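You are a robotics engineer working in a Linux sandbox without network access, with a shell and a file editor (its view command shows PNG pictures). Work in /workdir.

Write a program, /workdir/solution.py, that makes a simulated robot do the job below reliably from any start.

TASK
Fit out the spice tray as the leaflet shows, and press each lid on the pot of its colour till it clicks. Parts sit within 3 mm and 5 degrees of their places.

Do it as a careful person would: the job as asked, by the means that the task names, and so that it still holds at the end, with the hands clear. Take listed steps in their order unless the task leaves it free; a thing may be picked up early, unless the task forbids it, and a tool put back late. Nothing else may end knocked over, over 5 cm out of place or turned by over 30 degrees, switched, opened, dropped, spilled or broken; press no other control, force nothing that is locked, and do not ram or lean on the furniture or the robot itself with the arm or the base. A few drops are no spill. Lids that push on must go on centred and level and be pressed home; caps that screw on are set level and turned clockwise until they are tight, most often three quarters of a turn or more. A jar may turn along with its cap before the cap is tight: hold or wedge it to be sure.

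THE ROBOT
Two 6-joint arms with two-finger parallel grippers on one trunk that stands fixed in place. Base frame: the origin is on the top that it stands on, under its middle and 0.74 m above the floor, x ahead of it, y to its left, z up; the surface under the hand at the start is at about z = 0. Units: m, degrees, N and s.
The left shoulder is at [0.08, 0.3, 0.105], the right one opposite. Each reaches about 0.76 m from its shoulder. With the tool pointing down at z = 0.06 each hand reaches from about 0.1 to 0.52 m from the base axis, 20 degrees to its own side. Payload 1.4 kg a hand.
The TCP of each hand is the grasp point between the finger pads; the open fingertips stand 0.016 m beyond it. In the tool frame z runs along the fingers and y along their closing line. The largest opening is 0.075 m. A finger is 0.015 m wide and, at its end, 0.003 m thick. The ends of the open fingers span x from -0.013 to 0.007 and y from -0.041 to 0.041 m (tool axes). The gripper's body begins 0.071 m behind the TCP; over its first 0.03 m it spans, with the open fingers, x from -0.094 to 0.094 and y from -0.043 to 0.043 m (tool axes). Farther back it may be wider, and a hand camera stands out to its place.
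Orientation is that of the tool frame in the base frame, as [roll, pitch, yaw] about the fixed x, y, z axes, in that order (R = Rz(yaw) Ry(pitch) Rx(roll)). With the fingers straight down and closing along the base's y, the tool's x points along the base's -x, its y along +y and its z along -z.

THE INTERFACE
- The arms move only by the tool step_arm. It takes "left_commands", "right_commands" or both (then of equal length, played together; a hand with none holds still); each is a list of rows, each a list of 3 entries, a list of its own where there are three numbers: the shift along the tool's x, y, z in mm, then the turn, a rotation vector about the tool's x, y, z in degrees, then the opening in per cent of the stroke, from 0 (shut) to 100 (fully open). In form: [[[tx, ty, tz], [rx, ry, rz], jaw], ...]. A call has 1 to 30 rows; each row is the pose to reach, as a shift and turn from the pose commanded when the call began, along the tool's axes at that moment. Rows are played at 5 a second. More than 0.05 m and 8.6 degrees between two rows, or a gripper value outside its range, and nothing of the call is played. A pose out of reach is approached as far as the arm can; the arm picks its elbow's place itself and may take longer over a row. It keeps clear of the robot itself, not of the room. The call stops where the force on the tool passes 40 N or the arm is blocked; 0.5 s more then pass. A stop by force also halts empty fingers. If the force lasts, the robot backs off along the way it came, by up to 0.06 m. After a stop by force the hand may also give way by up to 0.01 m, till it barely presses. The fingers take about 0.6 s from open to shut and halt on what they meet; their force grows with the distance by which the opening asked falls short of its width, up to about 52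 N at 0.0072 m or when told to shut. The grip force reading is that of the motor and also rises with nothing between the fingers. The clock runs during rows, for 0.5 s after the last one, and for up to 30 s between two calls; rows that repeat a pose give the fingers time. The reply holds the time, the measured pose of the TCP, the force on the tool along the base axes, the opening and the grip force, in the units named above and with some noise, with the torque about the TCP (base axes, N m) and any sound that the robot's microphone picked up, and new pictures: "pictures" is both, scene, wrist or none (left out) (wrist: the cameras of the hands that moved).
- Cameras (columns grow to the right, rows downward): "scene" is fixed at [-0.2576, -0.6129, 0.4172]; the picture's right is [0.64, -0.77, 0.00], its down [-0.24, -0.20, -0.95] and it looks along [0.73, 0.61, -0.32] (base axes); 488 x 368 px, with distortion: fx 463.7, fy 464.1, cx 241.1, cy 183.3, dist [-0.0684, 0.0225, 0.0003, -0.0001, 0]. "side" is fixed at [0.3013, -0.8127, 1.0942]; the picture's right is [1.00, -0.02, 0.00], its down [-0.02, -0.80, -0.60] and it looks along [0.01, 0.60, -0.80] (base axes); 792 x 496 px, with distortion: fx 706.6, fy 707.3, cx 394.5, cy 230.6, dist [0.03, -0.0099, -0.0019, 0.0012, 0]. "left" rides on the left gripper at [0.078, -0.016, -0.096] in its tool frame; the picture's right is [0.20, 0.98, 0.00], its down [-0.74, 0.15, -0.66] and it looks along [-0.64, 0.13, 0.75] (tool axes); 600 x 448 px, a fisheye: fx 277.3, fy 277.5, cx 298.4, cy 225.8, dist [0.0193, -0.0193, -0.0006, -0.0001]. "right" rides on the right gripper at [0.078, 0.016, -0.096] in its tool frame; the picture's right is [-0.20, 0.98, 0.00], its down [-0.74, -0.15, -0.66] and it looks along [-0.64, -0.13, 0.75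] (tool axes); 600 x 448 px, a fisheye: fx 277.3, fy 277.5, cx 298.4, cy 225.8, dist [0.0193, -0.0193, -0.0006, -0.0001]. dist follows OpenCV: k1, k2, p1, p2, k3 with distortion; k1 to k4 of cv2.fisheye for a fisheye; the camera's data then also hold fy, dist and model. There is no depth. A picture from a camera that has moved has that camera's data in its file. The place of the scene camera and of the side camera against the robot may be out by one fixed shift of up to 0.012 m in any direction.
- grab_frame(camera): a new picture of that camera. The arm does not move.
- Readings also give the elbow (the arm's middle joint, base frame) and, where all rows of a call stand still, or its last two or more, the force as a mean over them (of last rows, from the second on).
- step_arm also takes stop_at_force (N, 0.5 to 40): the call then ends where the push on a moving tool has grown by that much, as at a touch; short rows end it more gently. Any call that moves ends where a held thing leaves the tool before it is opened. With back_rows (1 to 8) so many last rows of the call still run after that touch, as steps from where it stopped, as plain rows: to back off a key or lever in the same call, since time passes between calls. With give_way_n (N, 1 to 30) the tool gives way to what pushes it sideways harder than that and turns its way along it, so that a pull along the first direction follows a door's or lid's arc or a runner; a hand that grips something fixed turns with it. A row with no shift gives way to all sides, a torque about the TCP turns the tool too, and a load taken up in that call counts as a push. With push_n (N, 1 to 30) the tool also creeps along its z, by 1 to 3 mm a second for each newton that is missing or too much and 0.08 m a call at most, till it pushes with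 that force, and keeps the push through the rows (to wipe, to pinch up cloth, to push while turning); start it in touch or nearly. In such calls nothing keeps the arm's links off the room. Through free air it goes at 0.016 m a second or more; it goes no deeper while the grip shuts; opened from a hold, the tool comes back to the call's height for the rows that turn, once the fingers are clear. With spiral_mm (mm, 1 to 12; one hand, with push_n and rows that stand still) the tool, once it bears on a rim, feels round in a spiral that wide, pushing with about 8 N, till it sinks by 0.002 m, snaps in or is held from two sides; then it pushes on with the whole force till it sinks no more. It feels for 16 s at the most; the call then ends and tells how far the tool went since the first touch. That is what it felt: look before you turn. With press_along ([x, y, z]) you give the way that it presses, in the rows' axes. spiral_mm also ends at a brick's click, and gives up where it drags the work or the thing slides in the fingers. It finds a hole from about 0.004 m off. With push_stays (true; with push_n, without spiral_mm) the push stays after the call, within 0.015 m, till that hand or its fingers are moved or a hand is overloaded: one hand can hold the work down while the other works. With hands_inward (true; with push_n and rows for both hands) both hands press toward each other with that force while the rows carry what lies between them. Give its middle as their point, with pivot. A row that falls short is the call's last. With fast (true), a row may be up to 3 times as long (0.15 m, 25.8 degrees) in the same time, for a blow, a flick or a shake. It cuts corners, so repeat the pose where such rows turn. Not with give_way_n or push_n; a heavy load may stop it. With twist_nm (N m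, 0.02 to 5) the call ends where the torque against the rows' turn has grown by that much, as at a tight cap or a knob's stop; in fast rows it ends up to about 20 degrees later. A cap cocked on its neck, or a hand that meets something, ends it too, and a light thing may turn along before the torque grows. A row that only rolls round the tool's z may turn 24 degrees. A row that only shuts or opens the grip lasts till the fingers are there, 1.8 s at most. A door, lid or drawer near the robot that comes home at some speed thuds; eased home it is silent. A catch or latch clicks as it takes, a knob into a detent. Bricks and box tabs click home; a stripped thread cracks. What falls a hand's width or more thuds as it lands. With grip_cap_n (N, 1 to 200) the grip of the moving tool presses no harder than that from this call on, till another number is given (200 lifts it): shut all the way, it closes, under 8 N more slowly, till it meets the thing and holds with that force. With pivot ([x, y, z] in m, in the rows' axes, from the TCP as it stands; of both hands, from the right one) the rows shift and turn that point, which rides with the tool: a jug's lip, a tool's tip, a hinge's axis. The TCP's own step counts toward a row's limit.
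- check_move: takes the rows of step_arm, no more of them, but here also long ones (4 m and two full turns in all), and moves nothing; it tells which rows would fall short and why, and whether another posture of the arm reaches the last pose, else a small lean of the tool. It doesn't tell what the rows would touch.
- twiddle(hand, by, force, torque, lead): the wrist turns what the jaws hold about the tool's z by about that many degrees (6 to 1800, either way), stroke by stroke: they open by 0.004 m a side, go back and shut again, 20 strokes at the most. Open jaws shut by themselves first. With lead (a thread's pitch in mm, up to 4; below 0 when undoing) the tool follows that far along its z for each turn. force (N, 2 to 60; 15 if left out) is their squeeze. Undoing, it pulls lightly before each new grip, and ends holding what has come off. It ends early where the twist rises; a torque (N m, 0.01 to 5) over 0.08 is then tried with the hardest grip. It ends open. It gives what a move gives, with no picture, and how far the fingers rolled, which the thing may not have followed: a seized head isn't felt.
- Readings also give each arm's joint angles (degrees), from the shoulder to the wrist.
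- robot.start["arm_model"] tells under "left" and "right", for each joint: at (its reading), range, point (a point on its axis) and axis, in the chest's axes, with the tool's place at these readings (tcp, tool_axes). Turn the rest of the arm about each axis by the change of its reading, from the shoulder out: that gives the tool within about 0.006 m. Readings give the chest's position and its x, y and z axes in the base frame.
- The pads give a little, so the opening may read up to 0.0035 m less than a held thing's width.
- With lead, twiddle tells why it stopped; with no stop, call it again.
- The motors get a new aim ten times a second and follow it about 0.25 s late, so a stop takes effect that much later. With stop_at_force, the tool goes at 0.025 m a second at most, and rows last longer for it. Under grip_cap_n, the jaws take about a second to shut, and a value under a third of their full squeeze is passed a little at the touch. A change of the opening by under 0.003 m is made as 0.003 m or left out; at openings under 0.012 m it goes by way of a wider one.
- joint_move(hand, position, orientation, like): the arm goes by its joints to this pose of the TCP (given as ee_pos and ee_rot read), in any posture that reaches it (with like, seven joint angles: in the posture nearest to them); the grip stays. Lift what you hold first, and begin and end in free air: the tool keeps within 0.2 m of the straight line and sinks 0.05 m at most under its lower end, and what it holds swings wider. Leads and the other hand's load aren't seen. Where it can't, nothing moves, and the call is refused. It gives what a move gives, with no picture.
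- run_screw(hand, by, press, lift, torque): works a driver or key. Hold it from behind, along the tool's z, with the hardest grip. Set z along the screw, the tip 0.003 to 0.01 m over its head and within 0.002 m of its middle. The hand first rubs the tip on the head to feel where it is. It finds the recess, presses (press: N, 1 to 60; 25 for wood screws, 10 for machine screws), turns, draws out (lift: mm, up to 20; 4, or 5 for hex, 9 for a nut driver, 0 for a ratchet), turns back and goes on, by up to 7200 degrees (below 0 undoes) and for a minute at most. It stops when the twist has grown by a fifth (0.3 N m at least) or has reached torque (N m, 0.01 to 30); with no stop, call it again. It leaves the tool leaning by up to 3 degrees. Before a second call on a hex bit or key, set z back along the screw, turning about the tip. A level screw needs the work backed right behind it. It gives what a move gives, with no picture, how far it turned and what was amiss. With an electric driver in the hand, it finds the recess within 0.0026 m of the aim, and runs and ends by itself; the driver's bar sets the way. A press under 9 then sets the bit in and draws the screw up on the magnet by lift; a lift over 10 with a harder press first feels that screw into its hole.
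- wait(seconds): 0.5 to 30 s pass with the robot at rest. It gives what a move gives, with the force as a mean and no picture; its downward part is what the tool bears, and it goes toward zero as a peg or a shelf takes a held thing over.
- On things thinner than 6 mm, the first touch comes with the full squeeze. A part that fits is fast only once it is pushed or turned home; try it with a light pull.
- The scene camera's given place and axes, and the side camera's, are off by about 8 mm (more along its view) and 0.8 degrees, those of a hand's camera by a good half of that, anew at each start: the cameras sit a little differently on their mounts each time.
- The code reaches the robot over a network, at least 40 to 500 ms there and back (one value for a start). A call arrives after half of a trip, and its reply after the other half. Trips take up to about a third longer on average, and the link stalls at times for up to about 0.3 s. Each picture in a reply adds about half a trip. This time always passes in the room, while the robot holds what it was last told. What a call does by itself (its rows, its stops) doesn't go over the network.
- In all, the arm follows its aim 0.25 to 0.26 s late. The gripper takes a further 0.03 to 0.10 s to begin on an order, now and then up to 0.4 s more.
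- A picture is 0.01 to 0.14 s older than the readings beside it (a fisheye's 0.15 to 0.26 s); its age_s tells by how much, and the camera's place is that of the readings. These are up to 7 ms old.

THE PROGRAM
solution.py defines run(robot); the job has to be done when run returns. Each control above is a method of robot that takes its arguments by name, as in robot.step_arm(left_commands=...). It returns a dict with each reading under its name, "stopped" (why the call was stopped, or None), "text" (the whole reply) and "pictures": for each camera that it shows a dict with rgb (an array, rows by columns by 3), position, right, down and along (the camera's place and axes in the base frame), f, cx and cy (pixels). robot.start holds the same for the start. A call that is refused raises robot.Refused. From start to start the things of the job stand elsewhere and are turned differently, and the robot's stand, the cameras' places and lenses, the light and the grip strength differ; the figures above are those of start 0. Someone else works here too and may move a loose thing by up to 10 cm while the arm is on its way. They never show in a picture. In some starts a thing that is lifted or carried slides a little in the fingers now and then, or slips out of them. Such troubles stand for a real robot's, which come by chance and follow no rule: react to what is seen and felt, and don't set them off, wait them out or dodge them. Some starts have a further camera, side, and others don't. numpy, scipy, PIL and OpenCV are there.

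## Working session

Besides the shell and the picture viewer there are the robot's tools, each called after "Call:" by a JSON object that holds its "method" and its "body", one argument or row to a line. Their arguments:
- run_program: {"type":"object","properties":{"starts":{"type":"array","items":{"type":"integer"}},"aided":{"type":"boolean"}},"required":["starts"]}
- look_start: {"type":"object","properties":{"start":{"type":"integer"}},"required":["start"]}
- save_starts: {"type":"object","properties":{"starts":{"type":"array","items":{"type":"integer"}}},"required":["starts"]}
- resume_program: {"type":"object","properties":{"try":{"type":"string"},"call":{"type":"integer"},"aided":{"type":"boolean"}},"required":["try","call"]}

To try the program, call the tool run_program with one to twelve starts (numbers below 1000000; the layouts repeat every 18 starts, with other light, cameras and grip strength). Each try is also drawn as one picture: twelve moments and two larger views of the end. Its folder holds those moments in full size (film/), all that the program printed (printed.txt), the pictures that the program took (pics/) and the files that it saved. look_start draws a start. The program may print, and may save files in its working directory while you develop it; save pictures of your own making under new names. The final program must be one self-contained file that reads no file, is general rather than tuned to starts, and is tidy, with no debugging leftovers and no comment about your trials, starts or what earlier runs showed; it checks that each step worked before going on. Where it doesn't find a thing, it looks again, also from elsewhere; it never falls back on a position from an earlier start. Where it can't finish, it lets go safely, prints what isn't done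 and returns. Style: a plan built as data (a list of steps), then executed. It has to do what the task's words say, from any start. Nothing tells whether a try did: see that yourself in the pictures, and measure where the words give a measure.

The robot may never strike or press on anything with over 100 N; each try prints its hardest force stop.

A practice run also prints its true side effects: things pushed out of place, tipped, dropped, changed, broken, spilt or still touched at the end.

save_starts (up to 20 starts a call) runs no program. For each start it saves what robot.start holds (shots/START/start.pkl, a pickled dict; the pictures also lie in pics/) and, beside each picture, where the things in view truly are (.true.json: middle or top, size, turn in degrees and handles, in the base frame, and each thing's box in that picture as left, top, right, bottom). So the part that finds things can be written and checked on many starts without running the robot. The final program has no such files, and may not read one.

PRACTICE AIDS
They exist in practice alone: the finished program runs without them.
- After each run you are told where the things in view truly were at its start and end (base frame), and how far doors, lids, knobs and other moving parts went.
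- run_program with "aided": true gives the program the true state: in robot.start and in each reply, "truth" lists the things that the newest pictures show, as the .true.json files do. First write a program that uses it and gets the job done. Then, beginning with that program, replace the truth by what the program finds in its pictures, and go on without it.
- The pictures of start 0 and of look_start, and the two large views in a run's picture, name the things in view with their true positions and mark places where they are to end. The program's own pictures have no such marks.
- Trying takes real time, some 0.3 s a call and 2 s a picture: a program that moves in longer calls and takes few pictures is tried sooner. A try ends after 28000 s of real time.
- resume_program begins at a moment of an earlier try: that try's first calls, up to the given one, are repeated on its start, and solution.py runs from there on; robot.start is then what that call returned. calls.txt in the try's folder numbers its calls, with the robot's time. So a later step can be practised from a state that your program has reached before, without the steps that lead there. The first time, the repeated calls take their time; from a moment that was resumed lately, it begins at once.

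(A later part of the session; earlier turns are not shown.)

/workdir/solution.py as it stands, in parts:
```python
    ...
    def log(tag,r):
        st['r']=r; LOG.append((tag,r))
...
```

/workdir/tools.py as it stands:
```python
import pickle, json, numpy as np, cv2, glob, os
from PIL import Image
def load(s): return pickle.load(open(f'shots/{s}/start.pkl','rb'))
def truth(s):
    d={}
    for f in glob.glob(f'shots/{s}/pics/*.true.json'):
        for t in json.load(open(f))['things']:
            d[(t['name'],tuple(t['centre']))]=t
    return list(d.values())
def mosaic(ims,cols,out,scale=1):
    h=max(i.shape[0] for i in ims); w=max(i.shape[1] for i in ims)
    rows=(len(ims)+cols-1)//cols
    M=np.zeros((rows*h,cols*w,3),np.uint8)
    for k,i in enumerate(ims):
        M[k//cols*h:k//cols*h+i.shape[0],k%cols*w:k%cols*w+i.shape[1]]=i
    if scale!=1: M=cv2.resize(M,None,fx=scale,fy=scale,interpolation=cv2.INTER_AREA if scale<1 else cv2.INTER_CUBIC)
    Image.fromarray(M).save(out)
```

```bash
cd /workdir; ls runs/003_start0 runs/003_start0/pics; cut -c1-330 runs/003_start0/printed.txt; head -5 runs/003_start0/calls.txt | cut -c1-300
```

```text
runs/003_start0:
calls.txt
film
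film.png
log.pkl
pics
printed.txt
solution.py

runs/003_start0/pics:
000_left.json
000_left.png
000_right.json
000_right.png
000_scene.json
000_scene.png
000_side.json
000_side.png
001_left.json
001_left.png
002_left.json
002_left.png
003_left.json
003_left.png
005_left.json
005_left.png
006_left.json
006_left.png
008_left.json
008_left.png
009_left.json
009_left.png
010_left.json
010_left.png
012_left.json
012_left.png
013_left.json
013_left.png
014_left.json
014_left.png
018_right.json
018_right.png
020_right.json
020_right.png
022_right.json
022_right.png
024_right.json
024_right.png
/workdir/runs/003_start0 ['Refused', 'start']
left high want [0.36 0.22 0.2 ] got [0.3889, 0.2826, 0.1319] [-179.9, -4.9, 179.8] [-0.4, 0.6, -0.3] None 1.0 2.02
clock: 1.0
left_ee_pos: [0.3889, 0.2826, 0.1319]
left_ee_rot: [-179.9, -4.9, 179.8]
left_contact_force: [-0.4, 0.6, -0.3]
left_ft_torque: [-0.01, -0.01, -0.04]
left_gripper_width: 0.075
left_grip_force: 0.0
left_joint angles: [2.6, 27.7, 0.0, 69.4, 87.7, 89.7, 2.3]
left_elbow: [0.2029, 0.2941, 0.3391]
left hand out of reach, approached as far as the arm can: row 2 (row 2: joint 4 at its end (1 is at the shoulder); short by 0.027 m and 4.0 degrees)
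right_ee_pos: [0.3961, -0.2969, 0.1224]
right_ee_rot: [179.8, -2.0, 180.0]
right_contact_force: [-0.1, 0.3, -0.8]
right_ft_torque: [-0.01, 0.0, -0.02]
right_gripper_width: 0.075
right_grip_force: 0.0
right_joint angles: [0.4, 26.4, 0.0, 72.9, 82.7, 89.8, 0.4]
right_elbow: [0.1971, -0.299, 0.3419]
left joints allow a turn about the tool's z of: [120.0, -120.0]
chest position: [0.0, 0.0, 0.105]
chest axes: [[1.0, 0.0, 0.0], [0.0, 1.0, 0.0], [0.0, 0.0, 1.0]]
dict_keys(['stopped', 'text', 'clock', 'left_ee_pos', 'left_ee_rot', 'left_contact_force', 'left_ft_torque', 'left_gripper_width', 'left_grip_force', 'left_joint angles', 'left_elbow', 'left hand out of reach, approached as far as the arm can', 'right_ee_pos', 'right_ee_rot', 'right_contact_force', 'right_ft_torque', 'right_grip
left div want [0.446 0.205 0.11 ] got [0.4442, 0.206, 0.108] [-179.9, -0.2, 179.9] [-0.8, 0.6, 0.6] None 2.9 2.31
left div90 want [0.446 0.205 0.09 ] got [0.4461, 0.2059, 0.087] [-179.7, 0.0, 90.7] [1.3, 0.1, 0.5] None 6.5 3.91
left div90 want [0.42  0.205 0.07 ] got [0.4202, 0.2052, 0.0704] [179.7, -0.1, 89.8] [0.6, -0.2, -0.6] None 8.0 2.24
left divside want [0.4   0.205 0.08 ] got [0.3987, 0.2033, 0.0798] [-179.8, 24.8, 179.6] [-0.5, 1.0, -0.3] None 11.8 3.91
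left lid want [0.27  0.297 0.062] got [0.2716, 0.2951, 0.0641] [179.7, 0.4, -179.6] [1.0, 0.2, 0.4] None 14.3 3.55
left shut want [0.27  0.297 0.09 ] got [0.2683, 0.2973, 0.0873] [-180.0, -0.2, -180.0] [-0.7, -0.2, -1.0] None 15.8 2.42
left tray want [ 0.348 -0.04   0.12 ] got [0.3351, 0.0129, 0.1171] [-179.7, 0.5, 141.5] [-1.3, 1.8, -0.9] None 19.0 4.86
left tray want [ 0.348 -0.04   0.07 ] got [0.3436, -0.0211, 0.0857] [-180.0, 0.4, 137.4] [-4.0, 3.4, -1.7] None 20.5 3.03
left tray want [ 0.348 -0.04   0.07 ] got [0.3471, -0.0412, 0.0653] [179.8, -0.1, 179.1] [0.1, 0.1, 0.9] None 22.9 3.13
left tray want [ 0.348 -0.04   0.07 ] got [0.3475, -0.0376, 0.0666] [180.0, 0.2, 149.0] [0.4, -0.6, 0.4] None 24.6 3.48
left tray want [ 0.348 -0.04   0.12 ] got [0.3474, -0.0378, 0.0676] [-179.9, 0.7, 145.7] [2.2, -1.0, 0.2] None 25.4 1.12
left back want [0.36 0.25 0.15] got [0.3596, 0.2496, 0.1499] [-180.0, -0.2, 179.8] [-0.3, -0.1, -0.8] None 28.8 2.89
right high want [ 0.36 -0.27  0.2 ] got [0.3903, -0.2943, 0.1336] [179.8, -4.3, -179.9] [-2.6, 0.1, -1.7] None 29.6 2.21
right pot want [ 0.3   -0.338  0.09 ] got [0.3028, -0.3358, 0.0885] [180.0, -0.1, 179.8] [-0.2, 1.0, 0.6] None 31.7 3.36
right pot want [ 0.3   -0.338  0.13 ] got [0.2977, -0.3395, 0.1286] [-180.0, -0.3, 179.8] [-1.0, 0.0, -1.1] None 33.2 1.48
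right tray want [ 0.348 -0.04   0.13 ] got [0.3429, -0.0511, 0.132] [-179.8, 0.5, -136.8] [-0.3, -1.2, -1.2] None 36.4 5.03
right tray want [ 0.348 -0.04   0.07 ] got [0.3482, -0.04, 0.0676] [-179.7, -0.1, -179.5] [0.3, 0.3, -0.7] None 38.8 4.5
{'stopped': None, 'text': 'right hand would fall short: row 1, 2 (row 1: joint 4 at its end (1 is at the shoulder); short by 0.04 m and 0.0 degrees; no clear posture reaches the last pose from here)', 'right hand would fall short': 'row 1, 2 (row 1: joint 4 at its end (1 is at the shoulder); short by 0.04 m and 0.0 degrees; no c
1 1.0 s step_arm
2 2.9 s step_arm
3 6.5 s step_arm
4 8.0 s step_arm
5 11.8 s step_arm
```

```bash
cd /workdir; python3 -c "
from tools import *
L=lambda n: np.array(Image.open(f'runs/003_start0/pics/{n}.png').convert('RGB'))
mosaic([L(n) for n in ['002_left','003_left','005_left','006_left','008_left','009_left']],3,'/tmp/a.png')
mosaic([L(n) for n in ['010_left','013_left','014_left','020_right','022_right','024_right']],3,'/tmp/b.png')
"
```

```text
(no output)
```

View /tmp/a.png

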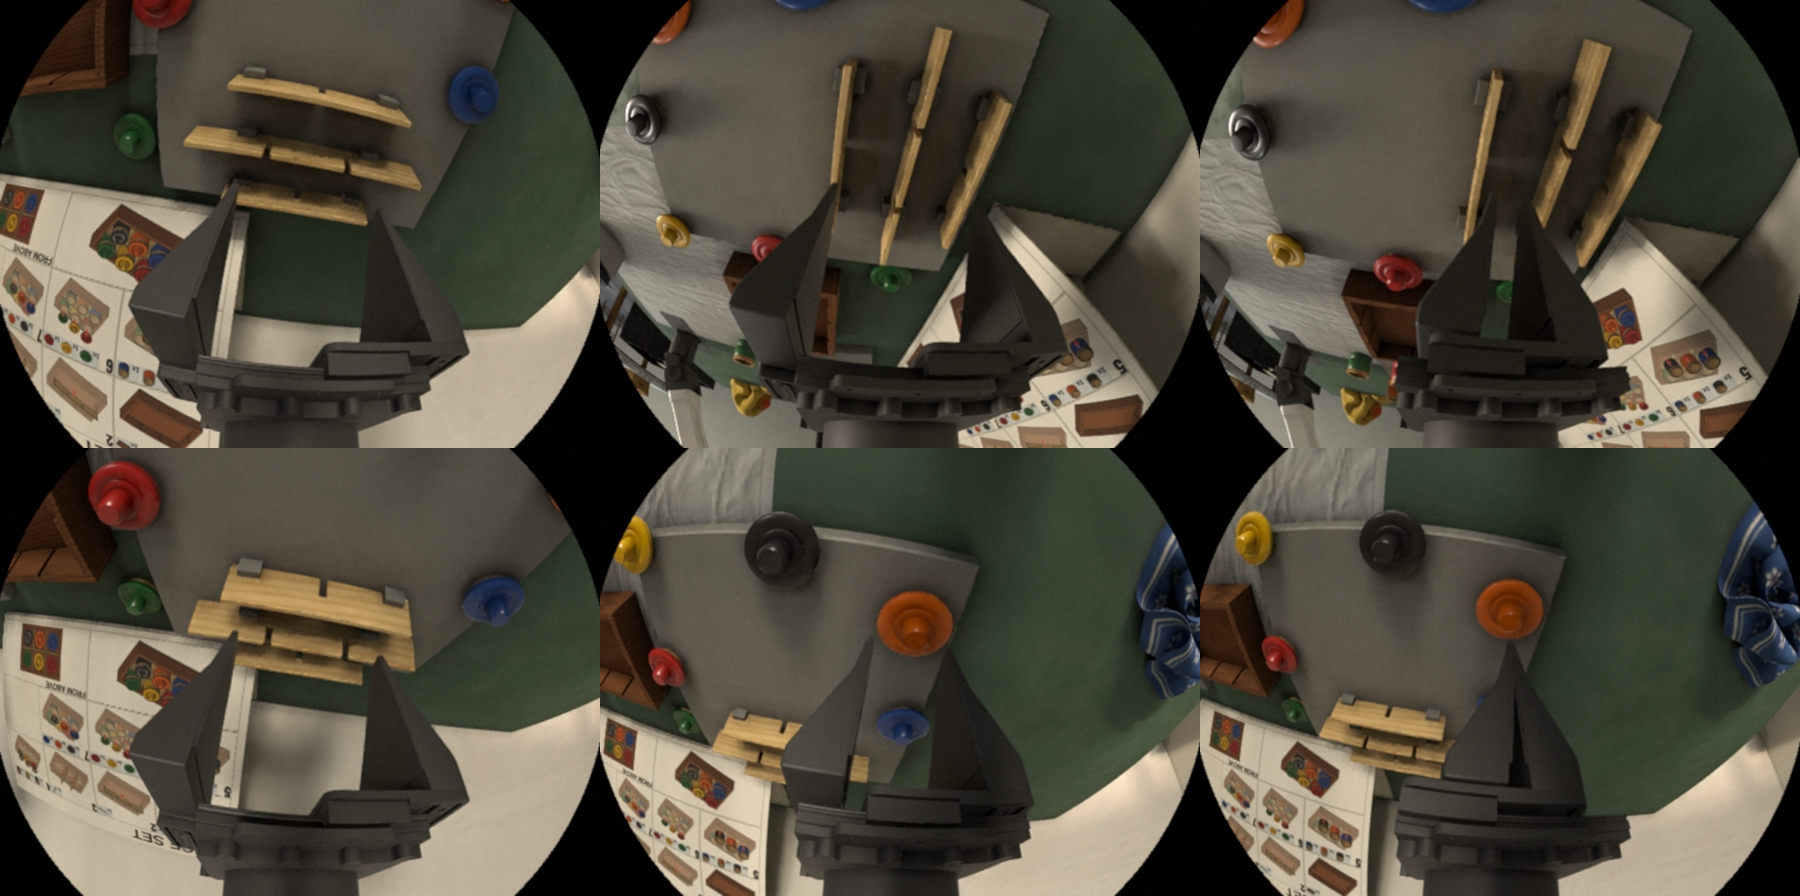

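View /tmp/b.png

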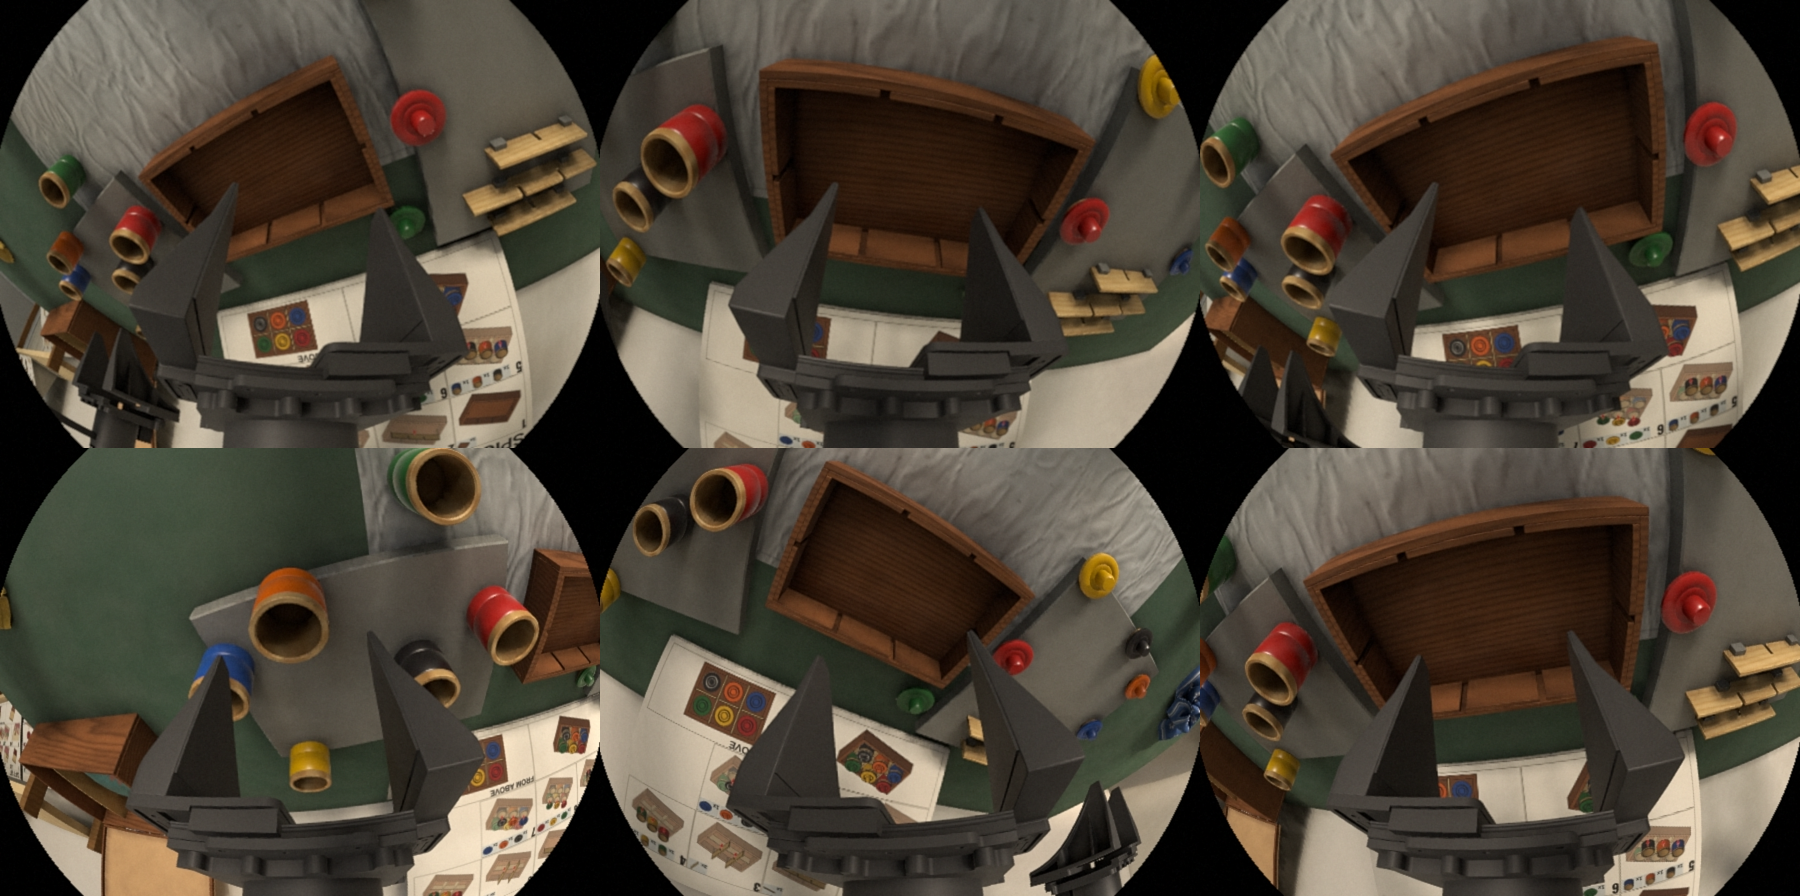

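```bash
cd /workdir; python3 -c "
import pickle
L=pickle.load(open('runs/003_start0/log.pkl','rb'))
for t,r in L:
    print(t, r['left_joint angles'], r['right_joint angles'], [(k,v) for k,v in r.items() if ' hand' in k or 'allow' in k])
print([k for k in L[3][1]])
print({k:(v if k!='rgb' else 0) for k,v in L[3][1]['pictures']['left'].items()})
from tools import *
for s in (0,1,5):
  m=load(s)['arm_model']
  for h in m: print(s,h,m[h]['at'],m[h]['range'],m[h]['point'],m[h]['tcp'])
"
```

```text
start [0.4, 25.8, 0.0, 75.4, 80.5, 89.8, 0.4] [0.3, 26.4, 0.0, 73.0, 82.7, 89.8, 0.4] []
high [2.6, 27.7, 0.0, 69.4, 87.7, 89.7, 2.3] [0.4, 26.4, 0.0, 72.9, 82.7, 89.8, 0.4] [('left hand out of reach, approached as far as the arm can', 'row 2 (row 2: joint 4 at its end (1 is at the shoulder); short by 0.027 m and 4.0 degrees)'), ("left joints allow a turn about the tool's z of", [120.0, -120.0])]
div [12.3, 40.2, 0.0, 54.1, 85.9, 89.9, 12.3] [0.4, 26.4, 0.0, 72.9, 82.7, 89.8, 0.4] [("left joints allow a turn about the tool's z of", [130.0, -100.0])]
div90 [19.6, 31.9, 0.0, 72.3, 76.1, 89.9, -69.7] [0.4, 26.4, 0.0, 72.9, 82.7, 89.8, 0.4] [("left joints allow a turn about the tool's z of", [40.0, -190.0])]
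div90 [21.2, 25.7, 0.0, 85.4, 68.6, 90.2, -69.1] [0.4, 26.4, 0.0, 72.9, 82.7, 89.8, 0.4] [("left joints allow a turn about the tool's z of", [40.0, -190.0])]
divside [17.2, 5.8, 0.0, 109.6, 40.7, 96.8, 15.4] [0.4, 26.4, 0.0, 72.9, 82.7, 89.8, 0.4] [("left joints allow a turn about the tool's z of", [140.0, -100.0])]
lid [1.3, -2.2, 0.0, 120.7, 61.1, 90.4, 1.7] [0.4, 26.4, 0.0, 72.9, 82.7, 89.8, 0.4] [("left joints allow a turn about the tool's z of", [130.0, -120.0])]
shut [0.6, -3.4, 0.0, 116.6, 67.1, 90.0, 0.6] [0.4, 26.4, 0.0, 72.9, 82.7, 89.8, 0.4] [("left joints allow a turn about the tool's z of", [120.0, -120.0])]
tray [45.4, 40.8, 0.0, 50.8, 87.8, 89.8, 6.9] [0.4, 26.4, 0.0, 72.9, 82.7, 89.8, 0.4] [('left hand out of reach, approached as far as the arm can', 'row 13 (row 13: joint 4 at its end (1 is at the shoulder); short by 0.028 m and 3.0 degrees)'), ("left joints allow a turn about the tool's z of", [130.0, -110.0])]
tray [48.0, 50.5, 0.0, 41.1, 88.0, 90.1, 5.4] [0.4, 26.4, 0.0, 72.9, 82.7, 89.8, 0.4] [('left hand out of reach, approached as far as the arm can', 'row 3 (row 3: joint 4 at its end (1 is at the shoulder); short by 0.024 m and 2.0 degrees)'), ("left joints allow a turn about the tool's z of", [120.0, -110.0])]
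tray [45.9, 51.7, 0.0, 43.7, 84.8, 90.0, 45.1] [0.4, 26.4, 0.0, 72.9, 82.7, 89.8, 0.4] [("left joints allow a turn about the tool's z of", [20.0, -70.0])]
tray [47.9, 55.6, 0.0, 36.1, 88.1, 90.0, 17.0] [0.4, 26.4, 0.0, 72.9, 82.7, 89.8, 0.4] [('left hand out of reach, approached as far as the arm can', 'row 5 (row 5: joint 4 at its end (1 is at the shoulder); short by 0.003 m and 3.0 degrees)'), ("left joints allow a turn about the tool's z of", [140.0, -100.0])]
tray [48.3, 55.0, 0.0, 36.8, 87.5, 90.1, 13.9] [0.4, 26.4, 0.0, 72.9, 82.7, 89.8, 0.4] [('left hand out of reach, approached as far as the arm can', 'row 1 (row 1: joint 4 at its end (1 is at the shoulder); short by 0.004 m and 3.0 degrees)'), ("left joints allow a turn about the tool's z of", [130.0, -100.0])]
back [8.4, 17.2, 0.0, 79.1, 83.9, 90.0, 8.2] [0.4, 26.4, 0.0, 72.9, 82.7, 89.8, 0.4] [("left joints allow a turn about the tool's z of", [130.0, -110.0])]
high [8.3, 17.2, 0.0, 79.1, 83.9, 90.0, 8.2] [0.8, 27.5, 0.0, 69.2, 87.6, 89.8, 0.7] [('right hand out of reach, approached as far as the arm can', 'row 1 (row 1: joint 4 at its end (1 is at the shoulder); short by 0.01 m and 2.0 degrees)'), ("right joints allow a turn about the tool's z of", [120.0, -120.0])]
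pot [8.4, 17.2, 0.0, 79.1, 83.9, 90.0, 8.2] [-7.1, 4.4, 0.0, 108.3, 67.4, 90.1, -6.8] [("right joints allow a turn about the tool's z of", [130.0, -110.0])]
pot [8.4, 17.2, 0.0, 79.1, 83.9, 90.0, 8.2] [-8.0, 2.9, 0.0, 100.8, 76.5, 90.1, -7.8] [("right joints allow a turn about the tool's z of", [130.0, -110.0])]
tray [8.4, 17.2, 0.0, 79.0, 84.0, 90.0, 8.2] [41.6, 35.1, 0.0, 56.8, 87.5, 90.2, -1.6] [('right hand out of reach, approached as far as the arm can', 'row 13 (row 13: joint 4 at its end (1 is at the shoulder); short by 0.012 m and 2.0 degrees)'), ("right joints allow a turn about the tool's z of", [120.0, -120.0])]
tray [8.4, 17.2, 0.0, 79.0, 84.0, 90.0, 8.2] [38.2, 35.0, 0.0, 71.9, 73.4, 90.2, 37.6] [("right joints allow a turn about the tool's z of", [80.0, -160.0])]
['stopped', 'text', 'clock', 'left_ee_pos', 'left_ee_rot', 'left_contact_force', 'left_mean force', 'left_ft_torque', 'left_gripper_width', 'left_grip_force', 'left_joint angles', 'left_elbow', 'right_ee_pos', 'right_ee_rot', 'right_contact_force', 'right_mean force', 'right_ft_torque', 'right_gripper_width', 'right_grip_force', 'right_joint angles', 'right_elbow', "left joints allow a turn about the tool's z of", 'chest position', 'chest axes', 'truth', 'pictures']
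{'position': array([0.4293, 0.2839, 0.1843]), 'right': array([ 0.9768,  0.2143, -0.0038]), 'down': array([ 0.1643, -0.737 ,  0.6556]), 'along': array([ 0.1376, -0.641 , -0.7551]), 'f': 277.3, 'cx': 298.4, 'cy': 225.8, 'fy': 277.5, 'dist': array([ 0.0193, -0.0193, -0.0006, -0.0001]), 'model': 'fisheye', 'age_s': 0.229, 'rgb': 0}
0 left [0.37, 25.76, 0.0, 75.4, 80.52, 89.81, 0.37] [[-148.0, 173.0], [-88.0, 118.0], [0.0, 0.0], [2.0, 175.0], [-88.0, 88.0], [2.0, 178.0], [-118.0, 118.0]] [[0.06, 0.3, -0.0409], [0.08, 0.2998, 0.0], [0.08, 0.2998, 0.0], [0.1947, 0.2991, 0.2378], [0.4467, 0.2975, 0.2492], [0.484, 0.2972, 0.1741], [0.4435, 0.2974, 0.14]] [0.3957, 0.297, 0.0103]
0 right [0.34, 26.35, 0.0, 72.95, 82.69, 89.82, 0.37] [[-148.0, 173.0], [-88.0, 118.0], [0.0, 0.0], [2.0, 175.0], [-88.0, 88.0], [2.0, 178.0], [-118.0, 118.0]] [[0.06, -0.3, -0.0409], [0.08, -0.2999, 0.0], [0.08, -0.2999, 0.0], [0.1972, -0.2992, 0.2366], [0.4487, -0.2976, 0.2562], [0.4856, -0.2975, 0.1808], [0.4449, -0.2976, 0.1469]] [0.3963, -0.2972, 0.0176]
1 left [0.34, 25.66, 0.0, 77.92, 77.6, 89.67, 0.24] [[-148.0, 173.0], [-88.0, 118.0], [0.0, 0.0], [2.0, 175.0], [-88.0, 88.0], [2.0, 178.0], [-118.0, 118.0]] [[0.06, 0.3, -0.0409], [0.08, 0.2999, 0.0], [0.08, 0.2999, 0.0], [0.1943, 0.2992, 0.238], [0.4466, 0.2977, 0.2388], [0.4845, 0.2975, 0.164], [0.4443, 0.2975, 0.1295]] [0.3976, 0.2969, -0.0006]
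1 right [0.33, 26.42, 0.0, 73.25, 81.93, 89.87, 0.41] [[-148.0, 173.0], [-88.0, 118.0], [0.0, 0.0], [2.0, 175.0], [-88.0, 88.0], [2.0, 178.0], [-118.0, 118.0]] [[0.06, -0.3, -0.0409], [0.08, -0.2999, 0.0], [0.08, -0.2999, 0.0], [0.1975, -0.2992, 0.2365], [0.449, -0.2977, 0.2545], [0.4865, -0.2975, 0.1794], [0.446, -0.2977, 0.1452]] [0.3984, -0.2973, 0.0155]
5 left [0.4, 25.73, 0.0, 77.2, 78.22, 89.75, 0.29] [[-148.0, 173.0], [-88.0, 118.0], [0.0, 0.0], [2.0, 175.0], [-88.0, 88.0], [2.0, 178.0], [-118.0, 118.0]] [[0.06, 0.3, -0.0409], [0.08, 0.2998, 0.0], [0.08, 0.2998, 0.0], [0.1946, 0.299, 0.2379], [0.4468, 0.2973, 0.2415], [0.4848, 0.297, 0.1668], [0.4446, 0.2972, 0.1323]] [0.398, 0.2967, 0.0022]
5 right [0.38, 26.23, 0.0, 72.01, 82.9, 90.58, 0.34] [[-148.0, 173.0], [-88.0, 118.0], [0.0, 0.0], [2.0, 175.0], [-88.0, 88.0], [2.0, 178.0], [-118.0, 118.0]] [[0.06, -0.3, -0.0409], [0.08, -0.2998, 0.0], [0.08, -0.2998, 0.0], [0.1967, -0.2991, 0.2369], [0.4477, -0.2974, 0.2611], [0.4858, -0.2972, 0.1863], [0.4456, -0.2978, 0.1518]] [0.399, -0.2992, 0.0217]
```

```bash
cd /workdir
cat > dev/kin.py <<'EOF'
import numpy as np
from scipy.spatial.transform import Rotation as Rot
def rv(w):
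    w=np.asarray(w,float); t=np.sqrt(w@w)
    if t<1e-12: return np.eye(3)
    x,y,z=w/t; K=np.array([[0,-z,y],[z,0,-x],[-y,x,0]])
    return np.eye(3)+np.sin(t)*K+(1-np.cos(t))*K@K
def logR(R): return Rot.from_matrix(R).as_rotvec()
def T(R=np.eye(3),p=(0,0,0)):
    M=np.eye(4); M[:3,:3]=R; M[:3,3]=p; return M
def inv(M): return T(M[:3,:3].T,-M[:3,:3].T@M[:3,3])
def ap(M,P): return P@M[:3,:3].T+M[:3,3]
def RR(rot): return Rot.from_euler('xyz',rot,degrees=True).as_matrix()
def down(yaw=0,pitch=0,roll=0):
    return (Rot.from_euler('z',yaw,degrees=True)*Rot.from_euler('y',pitch,degrees=True)*Rot.from_euler('x',roll,degrees=True)).as_matrix()@np.diag([-1.,1,-1])
def ortho(R):
    u,_,v=np.linalg.svd(R); return u@v
J=[0,1,3,4,5,6]
class Kin:
    def __init__(s,start,h):
        m=start['arm_model'][h]; c=np.array(start['chest position'])
        s.q0=np.radians(m['at'])[J]; s.lim=np.radians(m['range'])[J]
        s.P=np.array(m['point'])[J]+c; s.A=np.array(m['axis'])[J]; s.A/=np.linalg.norm(s.A,axis=1)[:,None]
        s.M=T(ortho(np.array(m['tool_axes']).T),np.array(m['tcp'])+c)
    def fk(s,q,full=False):
        M=np.eye(4); ax=[]; pt=[]
        for a,p,d in zip(s.A,s.P,q-s.q0):
            ax.append(M[:3,:3]@a); pt.append(ap(M,p))
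            R=rv(a*d); M=M@T(R,p-R@p)
        M=M@s.M
        return (M,np.array(ax),np.array(pt)) if full else M
    def ik(s,G,q=None):
        q=(s.q0 if q is None else q).copy()
        for i in range(60):
            M,ax,pt=s.fk(q,True)
            e=np.r_[G[:3,3]-M[:3,3],0.2*logR(G[:3,:3]@M[:3,:3].T)]
            if e@e<1e-12: return q,True
            Jc=np.c_[np.cross(ax,M[:3,3]-pt),0.2*ax].T
            d=np.linalg.solve(Jc.T@Jc+1e-5*np.eye(6),Jc.T@e)
            q+=d*min(1,0.4/abs(d).max())
        return q,False
    def margin(s,q): return np.degrees(np.minimum(q-s.lim[:,0],s.lim[:,1]-q)).min()
EOF
cat > /tmp/t.py <<'EOF'
import sys; sys.path.insert(0,'dev')
from kin import *; import pickle
np.set_printoptions(precision=4,suppress=True,linewidth=200)
L=pickle.load(open('runs/003_start0/log.pkl','rb'))
for h in ('left','right'):
    K=Kin(L[0][1],h)
    for t,r in L[:: 2]:
        q=np.radians(r[h+'_joint angles'])[J]; M=K.fk(q)
        E=T(RR(r[h+'_ee_rot']),r[h+'_ee_pos'])
        s=''
        if h in r['pictures']:
            p=r['pictures'][h]; C=T(np.c_[p['right'],p['down'],p['along']],p['position']); X=inv(E)@C; s=str(X[:3,3])+str(X[:3,2])
        print(h,t,(M[:3,3]-E[:3,3])*1000,np.degrees(logR(M[:3,:3]@E[:3,:3].T)),s)
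K=Kin(L[0][1],'left')
print(inv(K.M)@np.r_[K.P[5],1], inv(K.M)@np.r_[K.P[4],1], inv(K.M)@np.r_[K.P[3],1],K.M[:3,:3].T@K.A[5])
# max reach radially
for yaw in (0,45,90):
  for pitch in (0,-5,-10,-20,-30):
    out=[]
    for z in (0.03,0.05,0.07,0.09,0.11,0.13,0.16,0.2):
        ok=[]
        q=None
        for r in np.arange(0.06,0.7,0.01):
            R=rv([0,np.radians(pitch),0])@down(yaw)
            q,o=K.ik(T(R,[0.06+r,0.3,z]))
            if o and K.margin(q)>1: ok.append(r)
        out.append(f'{min(ok):.2f}-{max(ok):.2f}' if ok else '   -     ')
    print(yaw,pitch,out)
EOF
python3 /tmp/t.py
```

```text
left start [ 0.1887 -0.2285 -0.338 ] [ 0.0133 -0.0009 -0.0058] [ 0.0782 -0.0161 -0.097 ][-0.6444  0.1337  0.753 ]
left div [ 0.0829  0.3275 -0.0226] [0.0459 0.0142 0.0943] [ 0.0786 -0.0162 -0.097 ][-0.6438  0.134   0.7534]
left div90 [ 0.0387 -0.2378  0.0225] [-0.0198 -0.0542 -0.1049] [ 0.0783 -0.0163 -0.0971][-0.6423  0.1341  0.7546]
left lid [-0.1598 -0.0332 -0.1042] [ 0.0895 -0.0133 -0.005 ] [ 0.0786 -0.0162 -0.097 ][-0.6445  0.1336  0.7528]
left tray [ 0.1532 -0.374   0.1656] [-0.0221 -0.077  -0.005 ] [ 0.0782 -0.0162 -0.097 ][-0.643   0.1342  0.754 ]
left tray [ 0.1233  0.0402 -0.1822] [-0.0583  0.0394  0.0947] [ 0.0782 -0.0161 -0.0969][-0.644   0.1336  0.7533]
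left tray [-0.1784 -0.0178  0.2892] [ 0.0213 -0.0218 -0.1042] 
left high [ 0.1157  0.2419 -0.1077] [ 0.0297 -0.0045 -0.0057] 
left pot [-0.0721 -0.1812 -0.3077] [ 0.0297 -0.0046 -0.0057] 
left tray [-0.229  -0.1728  0.0288] [ 0.0297 -0.0046 -0.0057] 
right start [-0.0161 -0.2548 -0.2399] [-0.0188  0.1103 -0.0924] [ 0.0774  0.0155 -0.0972][-0.6439 -0.1342  0.7533]
right div [0.3613 0.2344 0.1072] [-0.0182  0.0103  0.0076] 
right div90 [0.3613 0.1344 0.1072] [-0.0182  0.0103  0.0076] 
right lid [0.3613 0.1344 0.1072] [-0.0182  0.0103  0.0076] 
right tray [0.3613 0.2344 0.1072] [-0.0182  0.0103  0.0076] 
right tray [0.3613 0.1344 0.1072] [-0.0182  0.0103  0.0076] 
right tray [0.3613 0.1344 0.1072] [-0.0182  0.0103  0.0076] 
right high [-0.0322  0.0275  0.2957] [-0.0566  0.0109  0.0095] [ 0.0777  0.0156 -0.0974][-0.6433 -0.1335  0.7538]
right pot [ 0.2039 -0.275   0.2334] [-0.0752 -0.0789  0.0076] 
right tray [-0.2193  0.088  -0.3399] [-0.0511  0.0211  0.1075] [ 0.0777  0.0156 -0.0971][-0.6445 -0.1324  0.753 ]
[-0.044 -0.    -0.131  1.   ] [-0.0835 -0.0003 -0.1663  1.    ] [-0.044  -0.0002 -0.2403  1.    ] [ 0.  0. -1.]
0 0 ['0.06-0.45', '0.06-0.44', '0.06-0.43', '0.06-0.41', '0.06-0.39', '0.08-0.37', '0.14-0.31', '   -     ']
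0 -5 ['0.06-0.48', '0.06-0.47', '0.06-0.46', '0.06-0.45', '0.06-0.43', '0.07-0.41', '0.11-0.37', '   -     ']
0 -10 ['0.06-0.50', '0.06-0.49', '0.06-0.48', '0.06-0.47', '0.06-0.46', '0.07-0.44', '0.10-0.41', '0.17-0.33']
0 -20 ['0.06-0.54', '0.06-0.54', '0.06-0.53', '0.06-0.52', '0.06-0.51', '0.06-0.50', '0.08-0.48', '0.12-0.44']
0 -30 ['0.06-0.59', '0.06-0.58', '0.06-0.58', '0.06-0.57', '0.06-0.56', '0.06-0.55', '0.06-0.53', '0.09-0.50']
45 0 ['0.06-0.47', '0.06-0.46', '0.06-0.44', '0.06-0.43', '0.06-0.41', '0.09-0.38', '0.15-0.32', '   -     ']
45 -5 ['0.06-0.49', '0.06-0.48', '0.06-0.47', '0.06-0.46', '0.06-0.44', '0.08-0.42', '0.12-0.38', '   -     ']
45 -10 ['0.06-0.51', '0.06-0.51', '0.06-0.50', '0.06-0.49', '0.06-0.47', '0.07-0.46', '0.11-0.42', '0.18-0.35']
45 -20 ['0.06-0.56', '0.06-0.55', '0.06-0.54', '0.06-0.53', '0.06-0.52', '0.07-0.51', '0.09-0.49', '0.13-0.45']
45 -30 ['0.06-0.60', '0.06-0.60', '0.07-0.59', '0.07-0.58', '0.08-0.57', '0.08-0.56', '0.09-0.54', '0.11-0.51']
90 0 ['0.06-0.50', '0.06-0.49', '0.06-0.47', '0.06-0.46', '0.09-0.44', '0.12-0.41', '0.18-0.35', '   -     ']
90 -5 ['0.06-0.52', '0.06-0.51', '0.06-0.50', '0.06-0.49', '0.08-0.47', '0.10-0.45', '0.15-0.41', '   -     ']
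90 -10 ['0.06-0.55', '0.06-0.54', '0.06-0.53', '0.06-0.52', '0.08-0.51', '0.10-0.49', '0.13-0.46', '0.20-0.39']
90 -20 ['0.06-0.59', '0.06-0.58', '0.07-0.57', '0.08-0.57', '0.08-0.56', '0.09-0.55', '0.11-0.53', '0.14-0.49']
90 -30 ['0.06-0.63', '0.08-0.63', '0.09-0.62', '0.09-0.61', '0.10-0.60', '0.11-0.59', '0.11-0.58', '0.13-0.55']
```

```bash
cd /workdir; python3 -c "
from tools import *
L=lambda n: np.array(Image.open(f'runs/003_start0/pics/{n}.png').convert('RGB'))
a=L('024_right')[30:290,90:470]
a=(255*(a/255.)**0.7).astype(np.uint8)
Image.fromarray(cv2.resize(a,None,fx=3.5,fy=3.5,interpolation=cv2.INTER_CUBIC)).save('/tmp/a.png')
"
```

```text
(no output)
```

View /tmp/a.png

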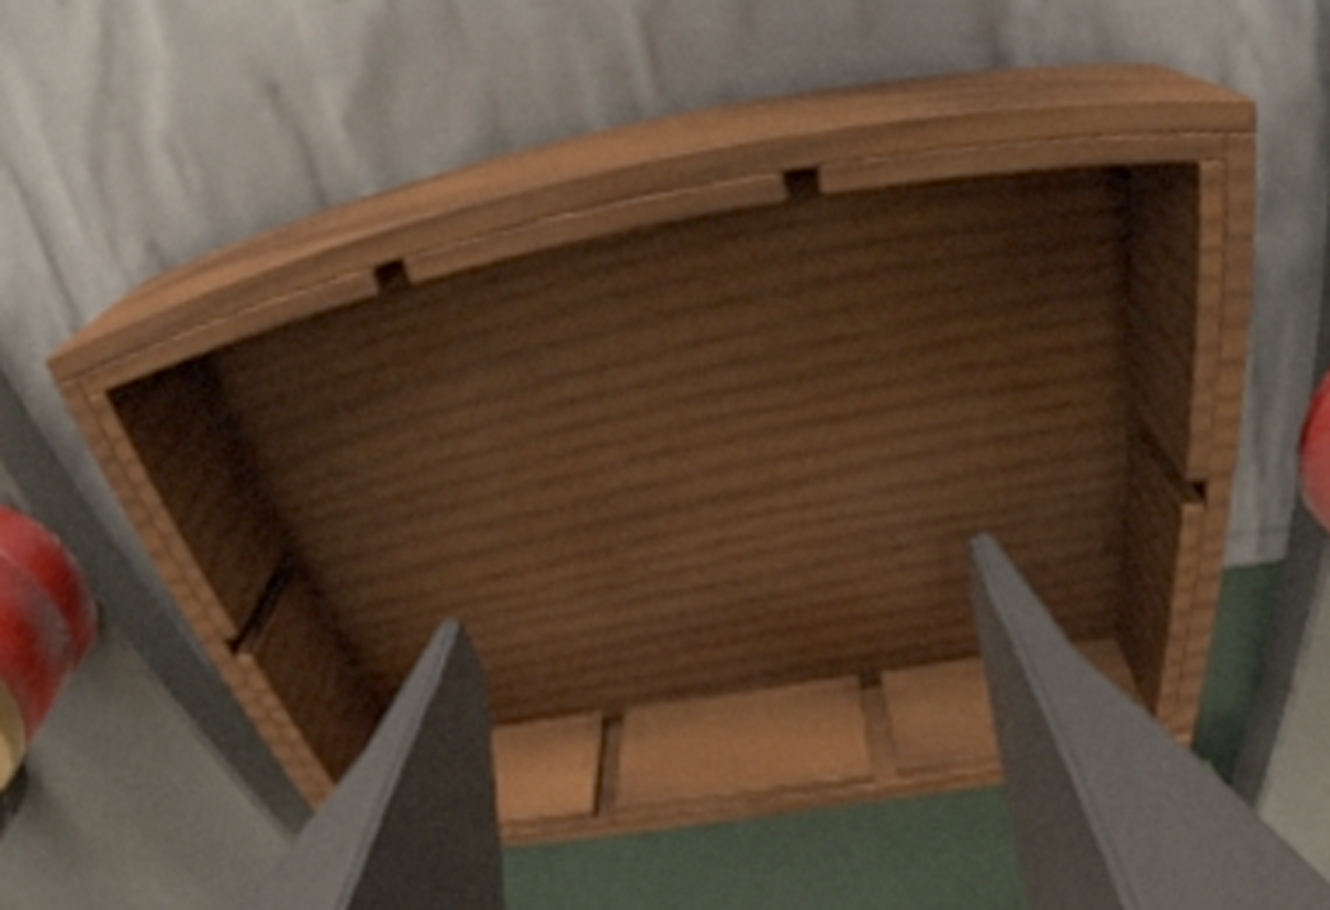

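```bash
cd /workdir; cat > solution.py <<'EOF'
import numpy as np, pickle, os, time, sys
sys.path.insert(0,'/workdir/dev')
from kin import *
np.set_printoptions(precision=2,suppress=True,linewidth=200)
LOG=[]
def run(robot):
    K={h:Kin(robot.start,h) for h in ('left','right')}
    st={'r':robot.start}; C={}
    def E(h): return T(RR(st['r'][h+'_ee_rot']),st['r'][h+'_ee_pos'])
    def log(tag,h,r):
        st['r']=r; LOG.append((tag,h,C.get(h),r))
        e=E(h); qc,_=K[h].ik(C[h]); q=np.radians(r[h+'_joint angles'])[J]
        print(h[0],tag,(e[:3,3]-C[h][:3,3])*1000,np.degrees(logR(e[:3,:3]@C[h][:3,:3].T)),'dq',np.degrees(q-qc),'p',e[:3,3]*1000,r[h+'_contact_force'],r['stopped'],[v for k,v in r.items() if 'reach' in k])
    def jm(h,G):
        r=robot.joint_move(hand=h,position=list(G[:3,3]),orientation=list(Rot.from_matrix(G[:3,:3]).as_euler('xyz',degrees=True))); C[h]=G; log('jm',h,r)
    def play(h,Gs,jaw=100,pics=None,tag=''):
        rows=[]
        for G in Gs:
            D=inv(C[h])@G; rows.append([list(D[:3,3]*1000),list(np.degrees(logR(D[:3,:3]))),jaw])
        kw={h+'_commands':rows}
        if pics: kw['pictures']=pics
        r=robot.step_arm(**kw); C[h]=Gs[-1]; log(tag,h,r)
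    def go(h,G,jaw=100,pics='wrist',tag=''):
        q0,_=K[h].ik(C[h]); q1,ok=K[h].ik(G)
        if not ok or K[h].margin(q1)<1: print('unreachable',tag,G[:3,3]); return
        d=np.linalg.norm(G[:3,3]-C[h][:3,3]); a=np.degrees(np.linalg.norm(logR(G[:3,:3]@C[h][:3,:3].T)))
        n=int(max(1,np.ceil(d/0.025),np.ceil(a/7)))
        play(h,[K[h].fk(q0+(q1-q0)*k/n) for k in range(1,n+1)]+[G]*2,jaw,pics,tag)
    def P(p,yaw=0,pitch=0,roll=0): return T(down(yaw,pitch,roll),p)
    LOG.append(('start',None,None,robot.start))
    jm('left',P([0.38,0.25,0.12],0,-10)); jm('right',P([0.3,-0.35,0.13],0,-10))
    h='left'; G=P([0.34,0.02,0.08],-20,-10); go(h,G,pics=None)
    for ax in (0,1,2):
        for s in (1,-1):
            for k in range(9):
                G=G.copy(); G[ax,3]+=s*0.0007; play(h,[G],tag=f'step{ax}{s:+d}')
    rng=np.random.default_rng(0)
    for hold in (1,2):
      for k in range(4):
        G=G.copy(); G[:3,3]+=rng.normal(0,0.005,3); play(h,[G]*2,tag='move')
        q,_=K[h].ik(G); amp=np.radians([0.6,0.6,0.6,1,1,1]); n=12 if hold==1 else 7
        play(h,[K[h].fk(q+amp*(-1)**i*(1-i/n)) for i in range(n) for _ in range(hold)]+[G],tag=f'dither{hold}')
    for h,s in (('left',-1),('right',1)):
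        for p,yaw,pitch,roll in [([0.34,-0.03,0.07],0,-10,0),([0.34,-0.03,0.11],45,-20,0),([0.34,-0.04,0.07],90,-10,0),([0.35,-0.04,0.07],90,-25,0),([0.31,-0.04,0.08],45,-15,15),([0.31,-0.04,0.08],45,-15,-15),([0.31,-0.04,0.08],45,-15,15),([0.31,-0.04,0.08],45,-15,0),([0.31,-0.04,0.08],45,-30,0),([0.31,-0.04,0.08],45,-15,0),([0.31,-0.04,0.08],45,-5,0),([0.31,-0.04,0.08],45,-15,0),([0.31,-0.04,0.08],20,-15,0),([0.31,-0.04,0.08],45,-15,0),([0.31,-0.04,0.08],70,-15,0),([0.31,-0.04,0.08],45,-15,0),([0.36,-0.04,0.07],-20,-20,-20*s)]:
            go(h,P(p,s*yaw,pitch,roll),tag='tray')
        go(h,P([0.3,-s*0.33,0.13],0,-10),pics=None)
    pickle.dump(LOG,open('log.pkl','wb'))
EOF
```

```text
(no output)
```

Call:
{"method": "run_program", "body": {
  "starts": [0]
}}

```text
start 0: the program ran to its end; ended at 154 s after 107 calls; force stops 0; side effects: none; picture: runs/004_start0/film.png
truly, at the start (base frame, m): spice tray middle [0.348, -0.04, 0.018], turned -90.0 degrees; long divider middle [0.446, 0.205, 0.032], turned -90.0 degrees; short divider middle [0.403, 0.205, 0.032], turned -90.0 degrees; short divider middle [0.489, 0.205, 0.032], turned -90.0 degrees; red spice pot middle [0.332, -0.187, 0.039], turned 176.0 degrees; yellow spice pot middle [0.489, -0.358, 0.039], turned 177.0 degrees; green spice pot middle [0.235, -0.241, 0.021], turned 114.0 degrees; blue spice pot middle [0.347, -0.399, 0.039], turned 8.0 degrees; orange spice pot middle [0.3, -0.338, 0.039], turned 162.0 degrees; black spice pot middle [0.373, -0.248, 0.039], turned -83.0 degrees; red pot lid middle [0.348, 0.091, 0.03], turned 81.0 degrees; yellow pot lid middle [0.231, 0.095, 0.03], turned 169.0 degrees; green pot lid middle [0.465, 0.056, 0.012], turned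 -142.0 degrees; blue pot lid middle [0.369, 0.311, 0.03], turned -132.0 degrees; orange pot lid middle [0.27, 0.297, 0.03], turned -104.0 degrees; black pot lid middle [0.236, 0.217, 0.03], turned 63.0 degrees
truly, at the end (base frame, m): spice tray middle [0.348, -0.04, 0.018], turned -90.0 degrees; long divider middle [0.446, 0.205, 0.032], turned -90.0 degrees; short divider middle [0.403, 0.205, 0.032], turned -90.0 degrees; short divider middle [0.489, 0.205, 0.032], turned -90.0 degrees; red spice pot middle [0.332, -0.187, 0.039], turned 176.0 degrees; yellow spice pot middle [0.489, -0.358, 0.039], turned 177.0 degrees; green spice pot middle [0.235, -0.241, 0.021], turned 114.0 degrees; blue spice pot middle [0.347, -0.399, 0.039], turned 8.0 degrees; orange spice pot middle [0.3, -0.338, 0.039], turned 162.0 degrees; black spice pot middle [0.373, -0.248, 0.039], turned -83.0 degrees; red pot lid middle [0.348, 0.091, 0.03], turned 81.0 degrees; yellow pot lid middle [0.231, 0.095, 0.03], turned 169.0 degrees; green pot lid middle [0.465, 0.056, 0.012], turned -142.0 degrees; blue pot lid middle [0.369, 0.311, 0.03], turned -132.0 degrees; orange pot lid middle [0.27, 0.297, 0.03], turned -104.0 degrees; black pot lid middle [0.236, 0.217, 0.03], turned 63.0 degrees
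-0.34 -0.3 ] p [309.3 -40.5  79.5] [0.0, -1.0, 0.6] None []
unreachable tray [ 0.36 -0.04  0.07]
l  [ 2.1 -0.9 -1.4] [ 0.2  -0.1   0.03] dq [ 0.32  0.34  0.07 -0.47  0.27  0.32] p [302.1 329.1 128.6] [0.6, 0.1, 0.2] None []
r tray [-2.7 -2.4  1.2] [0.39 0.2  0.27] dq [-0.21 -1.    1.25 -0.34 -0.54 -0.38] p [337.3 -32.4  71.2] [-1.3, -0.5, 0.4] None []
r tray [-0.2 -1.4 -1.5] [-0.35  0.22 -0.23] dq [-0.11  0.07  0.18  0.15  0.07  0.11] p [339.8 -31.4 108.5] [1.2, 0.2, 0.0] None []
r tray [-0.1 -1.2  0.1] [-0.2  -0.1  -0.12] dq [-0.03 -0.21  0.24 -0.09  0.23  0.02] p [339.9 -41.2  70.1] [-1.1, -0.5, -1.2] None []
r tray [ 0.4  0.3 -1.3] [-0.4 -0.   0.1] dq [ 0.12  0.38 -0.3   0.18  0.35 -0.05] p [350.4 -39.7  68.7] [0.5, 0.3, 0.4] None []
r tray [-0.3  1.  -2.6] [-0.07  0.21  0.23] dq [ 0.08  0.36  0.07 -0.27 -0.1  -0.09] p [309.7 -39.   77.4] [-0.4, 1.5, -1.1] None []
r tray [-0.3 -0.1  0.6] [ 0.28 -0.14  0.33] dq [ 0.02 -0.37  0.42 -0.43 -0.19 -0.37] p [309.7 -40.1  80.6] [-0.2, -0.6, 0.1] None []
r tray [-0.9 -0.4 -2.1] [-0.35 -0.06 -0.08] dq [ 0.18 -0.04  0.37 -0.27  0.3   0.21] p [309.1 -40.4  77.9] [0.7, 0.7, 1.0] None []
r tray [-0.4 -0.8 -2. ] [-0.01  0.42  0.08] dq [-0.22  0.13  0.27 -0.1  -0.39 -0.19] p [309.6 -40.8  78. ] [-0.2, -0.1, -0.9] None []
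r tray [ 0.6  0.2 -0.3] [-0.21  0.21 -0.1 ] dq [-0.08  0.41 -0.49  0.39 -0.04 -0.02] p [310.6 -39.8  79.7] [0.6, 0.5, -0.4] None []
r tray [-0.4 -0.8  0.4] [-0.13 -0.41  0.1 ] dq [ 0.18 -0.37  0.37 -0.2   0.41 -0.09] p [309.6 -40.8  80.4] [0.1, 0.2, 0.7] None []
r tray [-0.9 -0.1 -0.3] [ 0.07 -0.35  0.28] dq [ 0.16 -0.45  0.66 -0.51  0.21 -0.04] p [309.1 -40.1  79.7] [-0.1, -0.7, -0.3] None []
r tray [ 0.6  0.3 -0.9] [ 0.07  0.07 -0.07] dq [-0.12  0.13 -0.03 -0.2  -0.09  0.01] p [310.6 -39.7  79.1] [0.6, 0.6, 1.5] None []
r tray [-0.1  0.6 -0.8] [ 0.43 -0.06  0.3 ] dq [-0.05 -0.16  0.39 -0.59 -0.35 -0.28] p [309.9 -39.4  79.2] [0.5, 0.1, -0.5] None []
r tray [ 0.2 -0.6 -0.9] [-0.34 -0.2  -0.1 ] dq [ 0.08  0.13 -0.03  0.    0.41  0.11] p [310.2 -40.6  79.1] [-0.6, 0.4, 0.1] None []
r tray [ 0.9  0.4 -0.6] [ 0.15 -0.16 -0.23] dq [-0.09 -0.    0.09 -0.42  0.02  0.17] p [310.9 -39.6  79.4] [0.7, 0.7, 0.2] None []
r tray [-0.4  0.  -0.6] [0.06 0.35 0.48] dq [-0.02  0.13 -0.03  0.1  -0.39 -0.49] p [309.6 -40.   79.4] [-1.4, -0.2, 0.0] None []
unreachable tray [ 0.36 -0.04  0.07]
r  [ 2.   1.5 -0.1] [-0.1  -0.1  -0.12] dq [ 0.42  0.34 -0.24 -0.15  0.17  0.52] p [ 302.  -328.5  129.9] [-1.3, -0.3, 0.0] None []
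```

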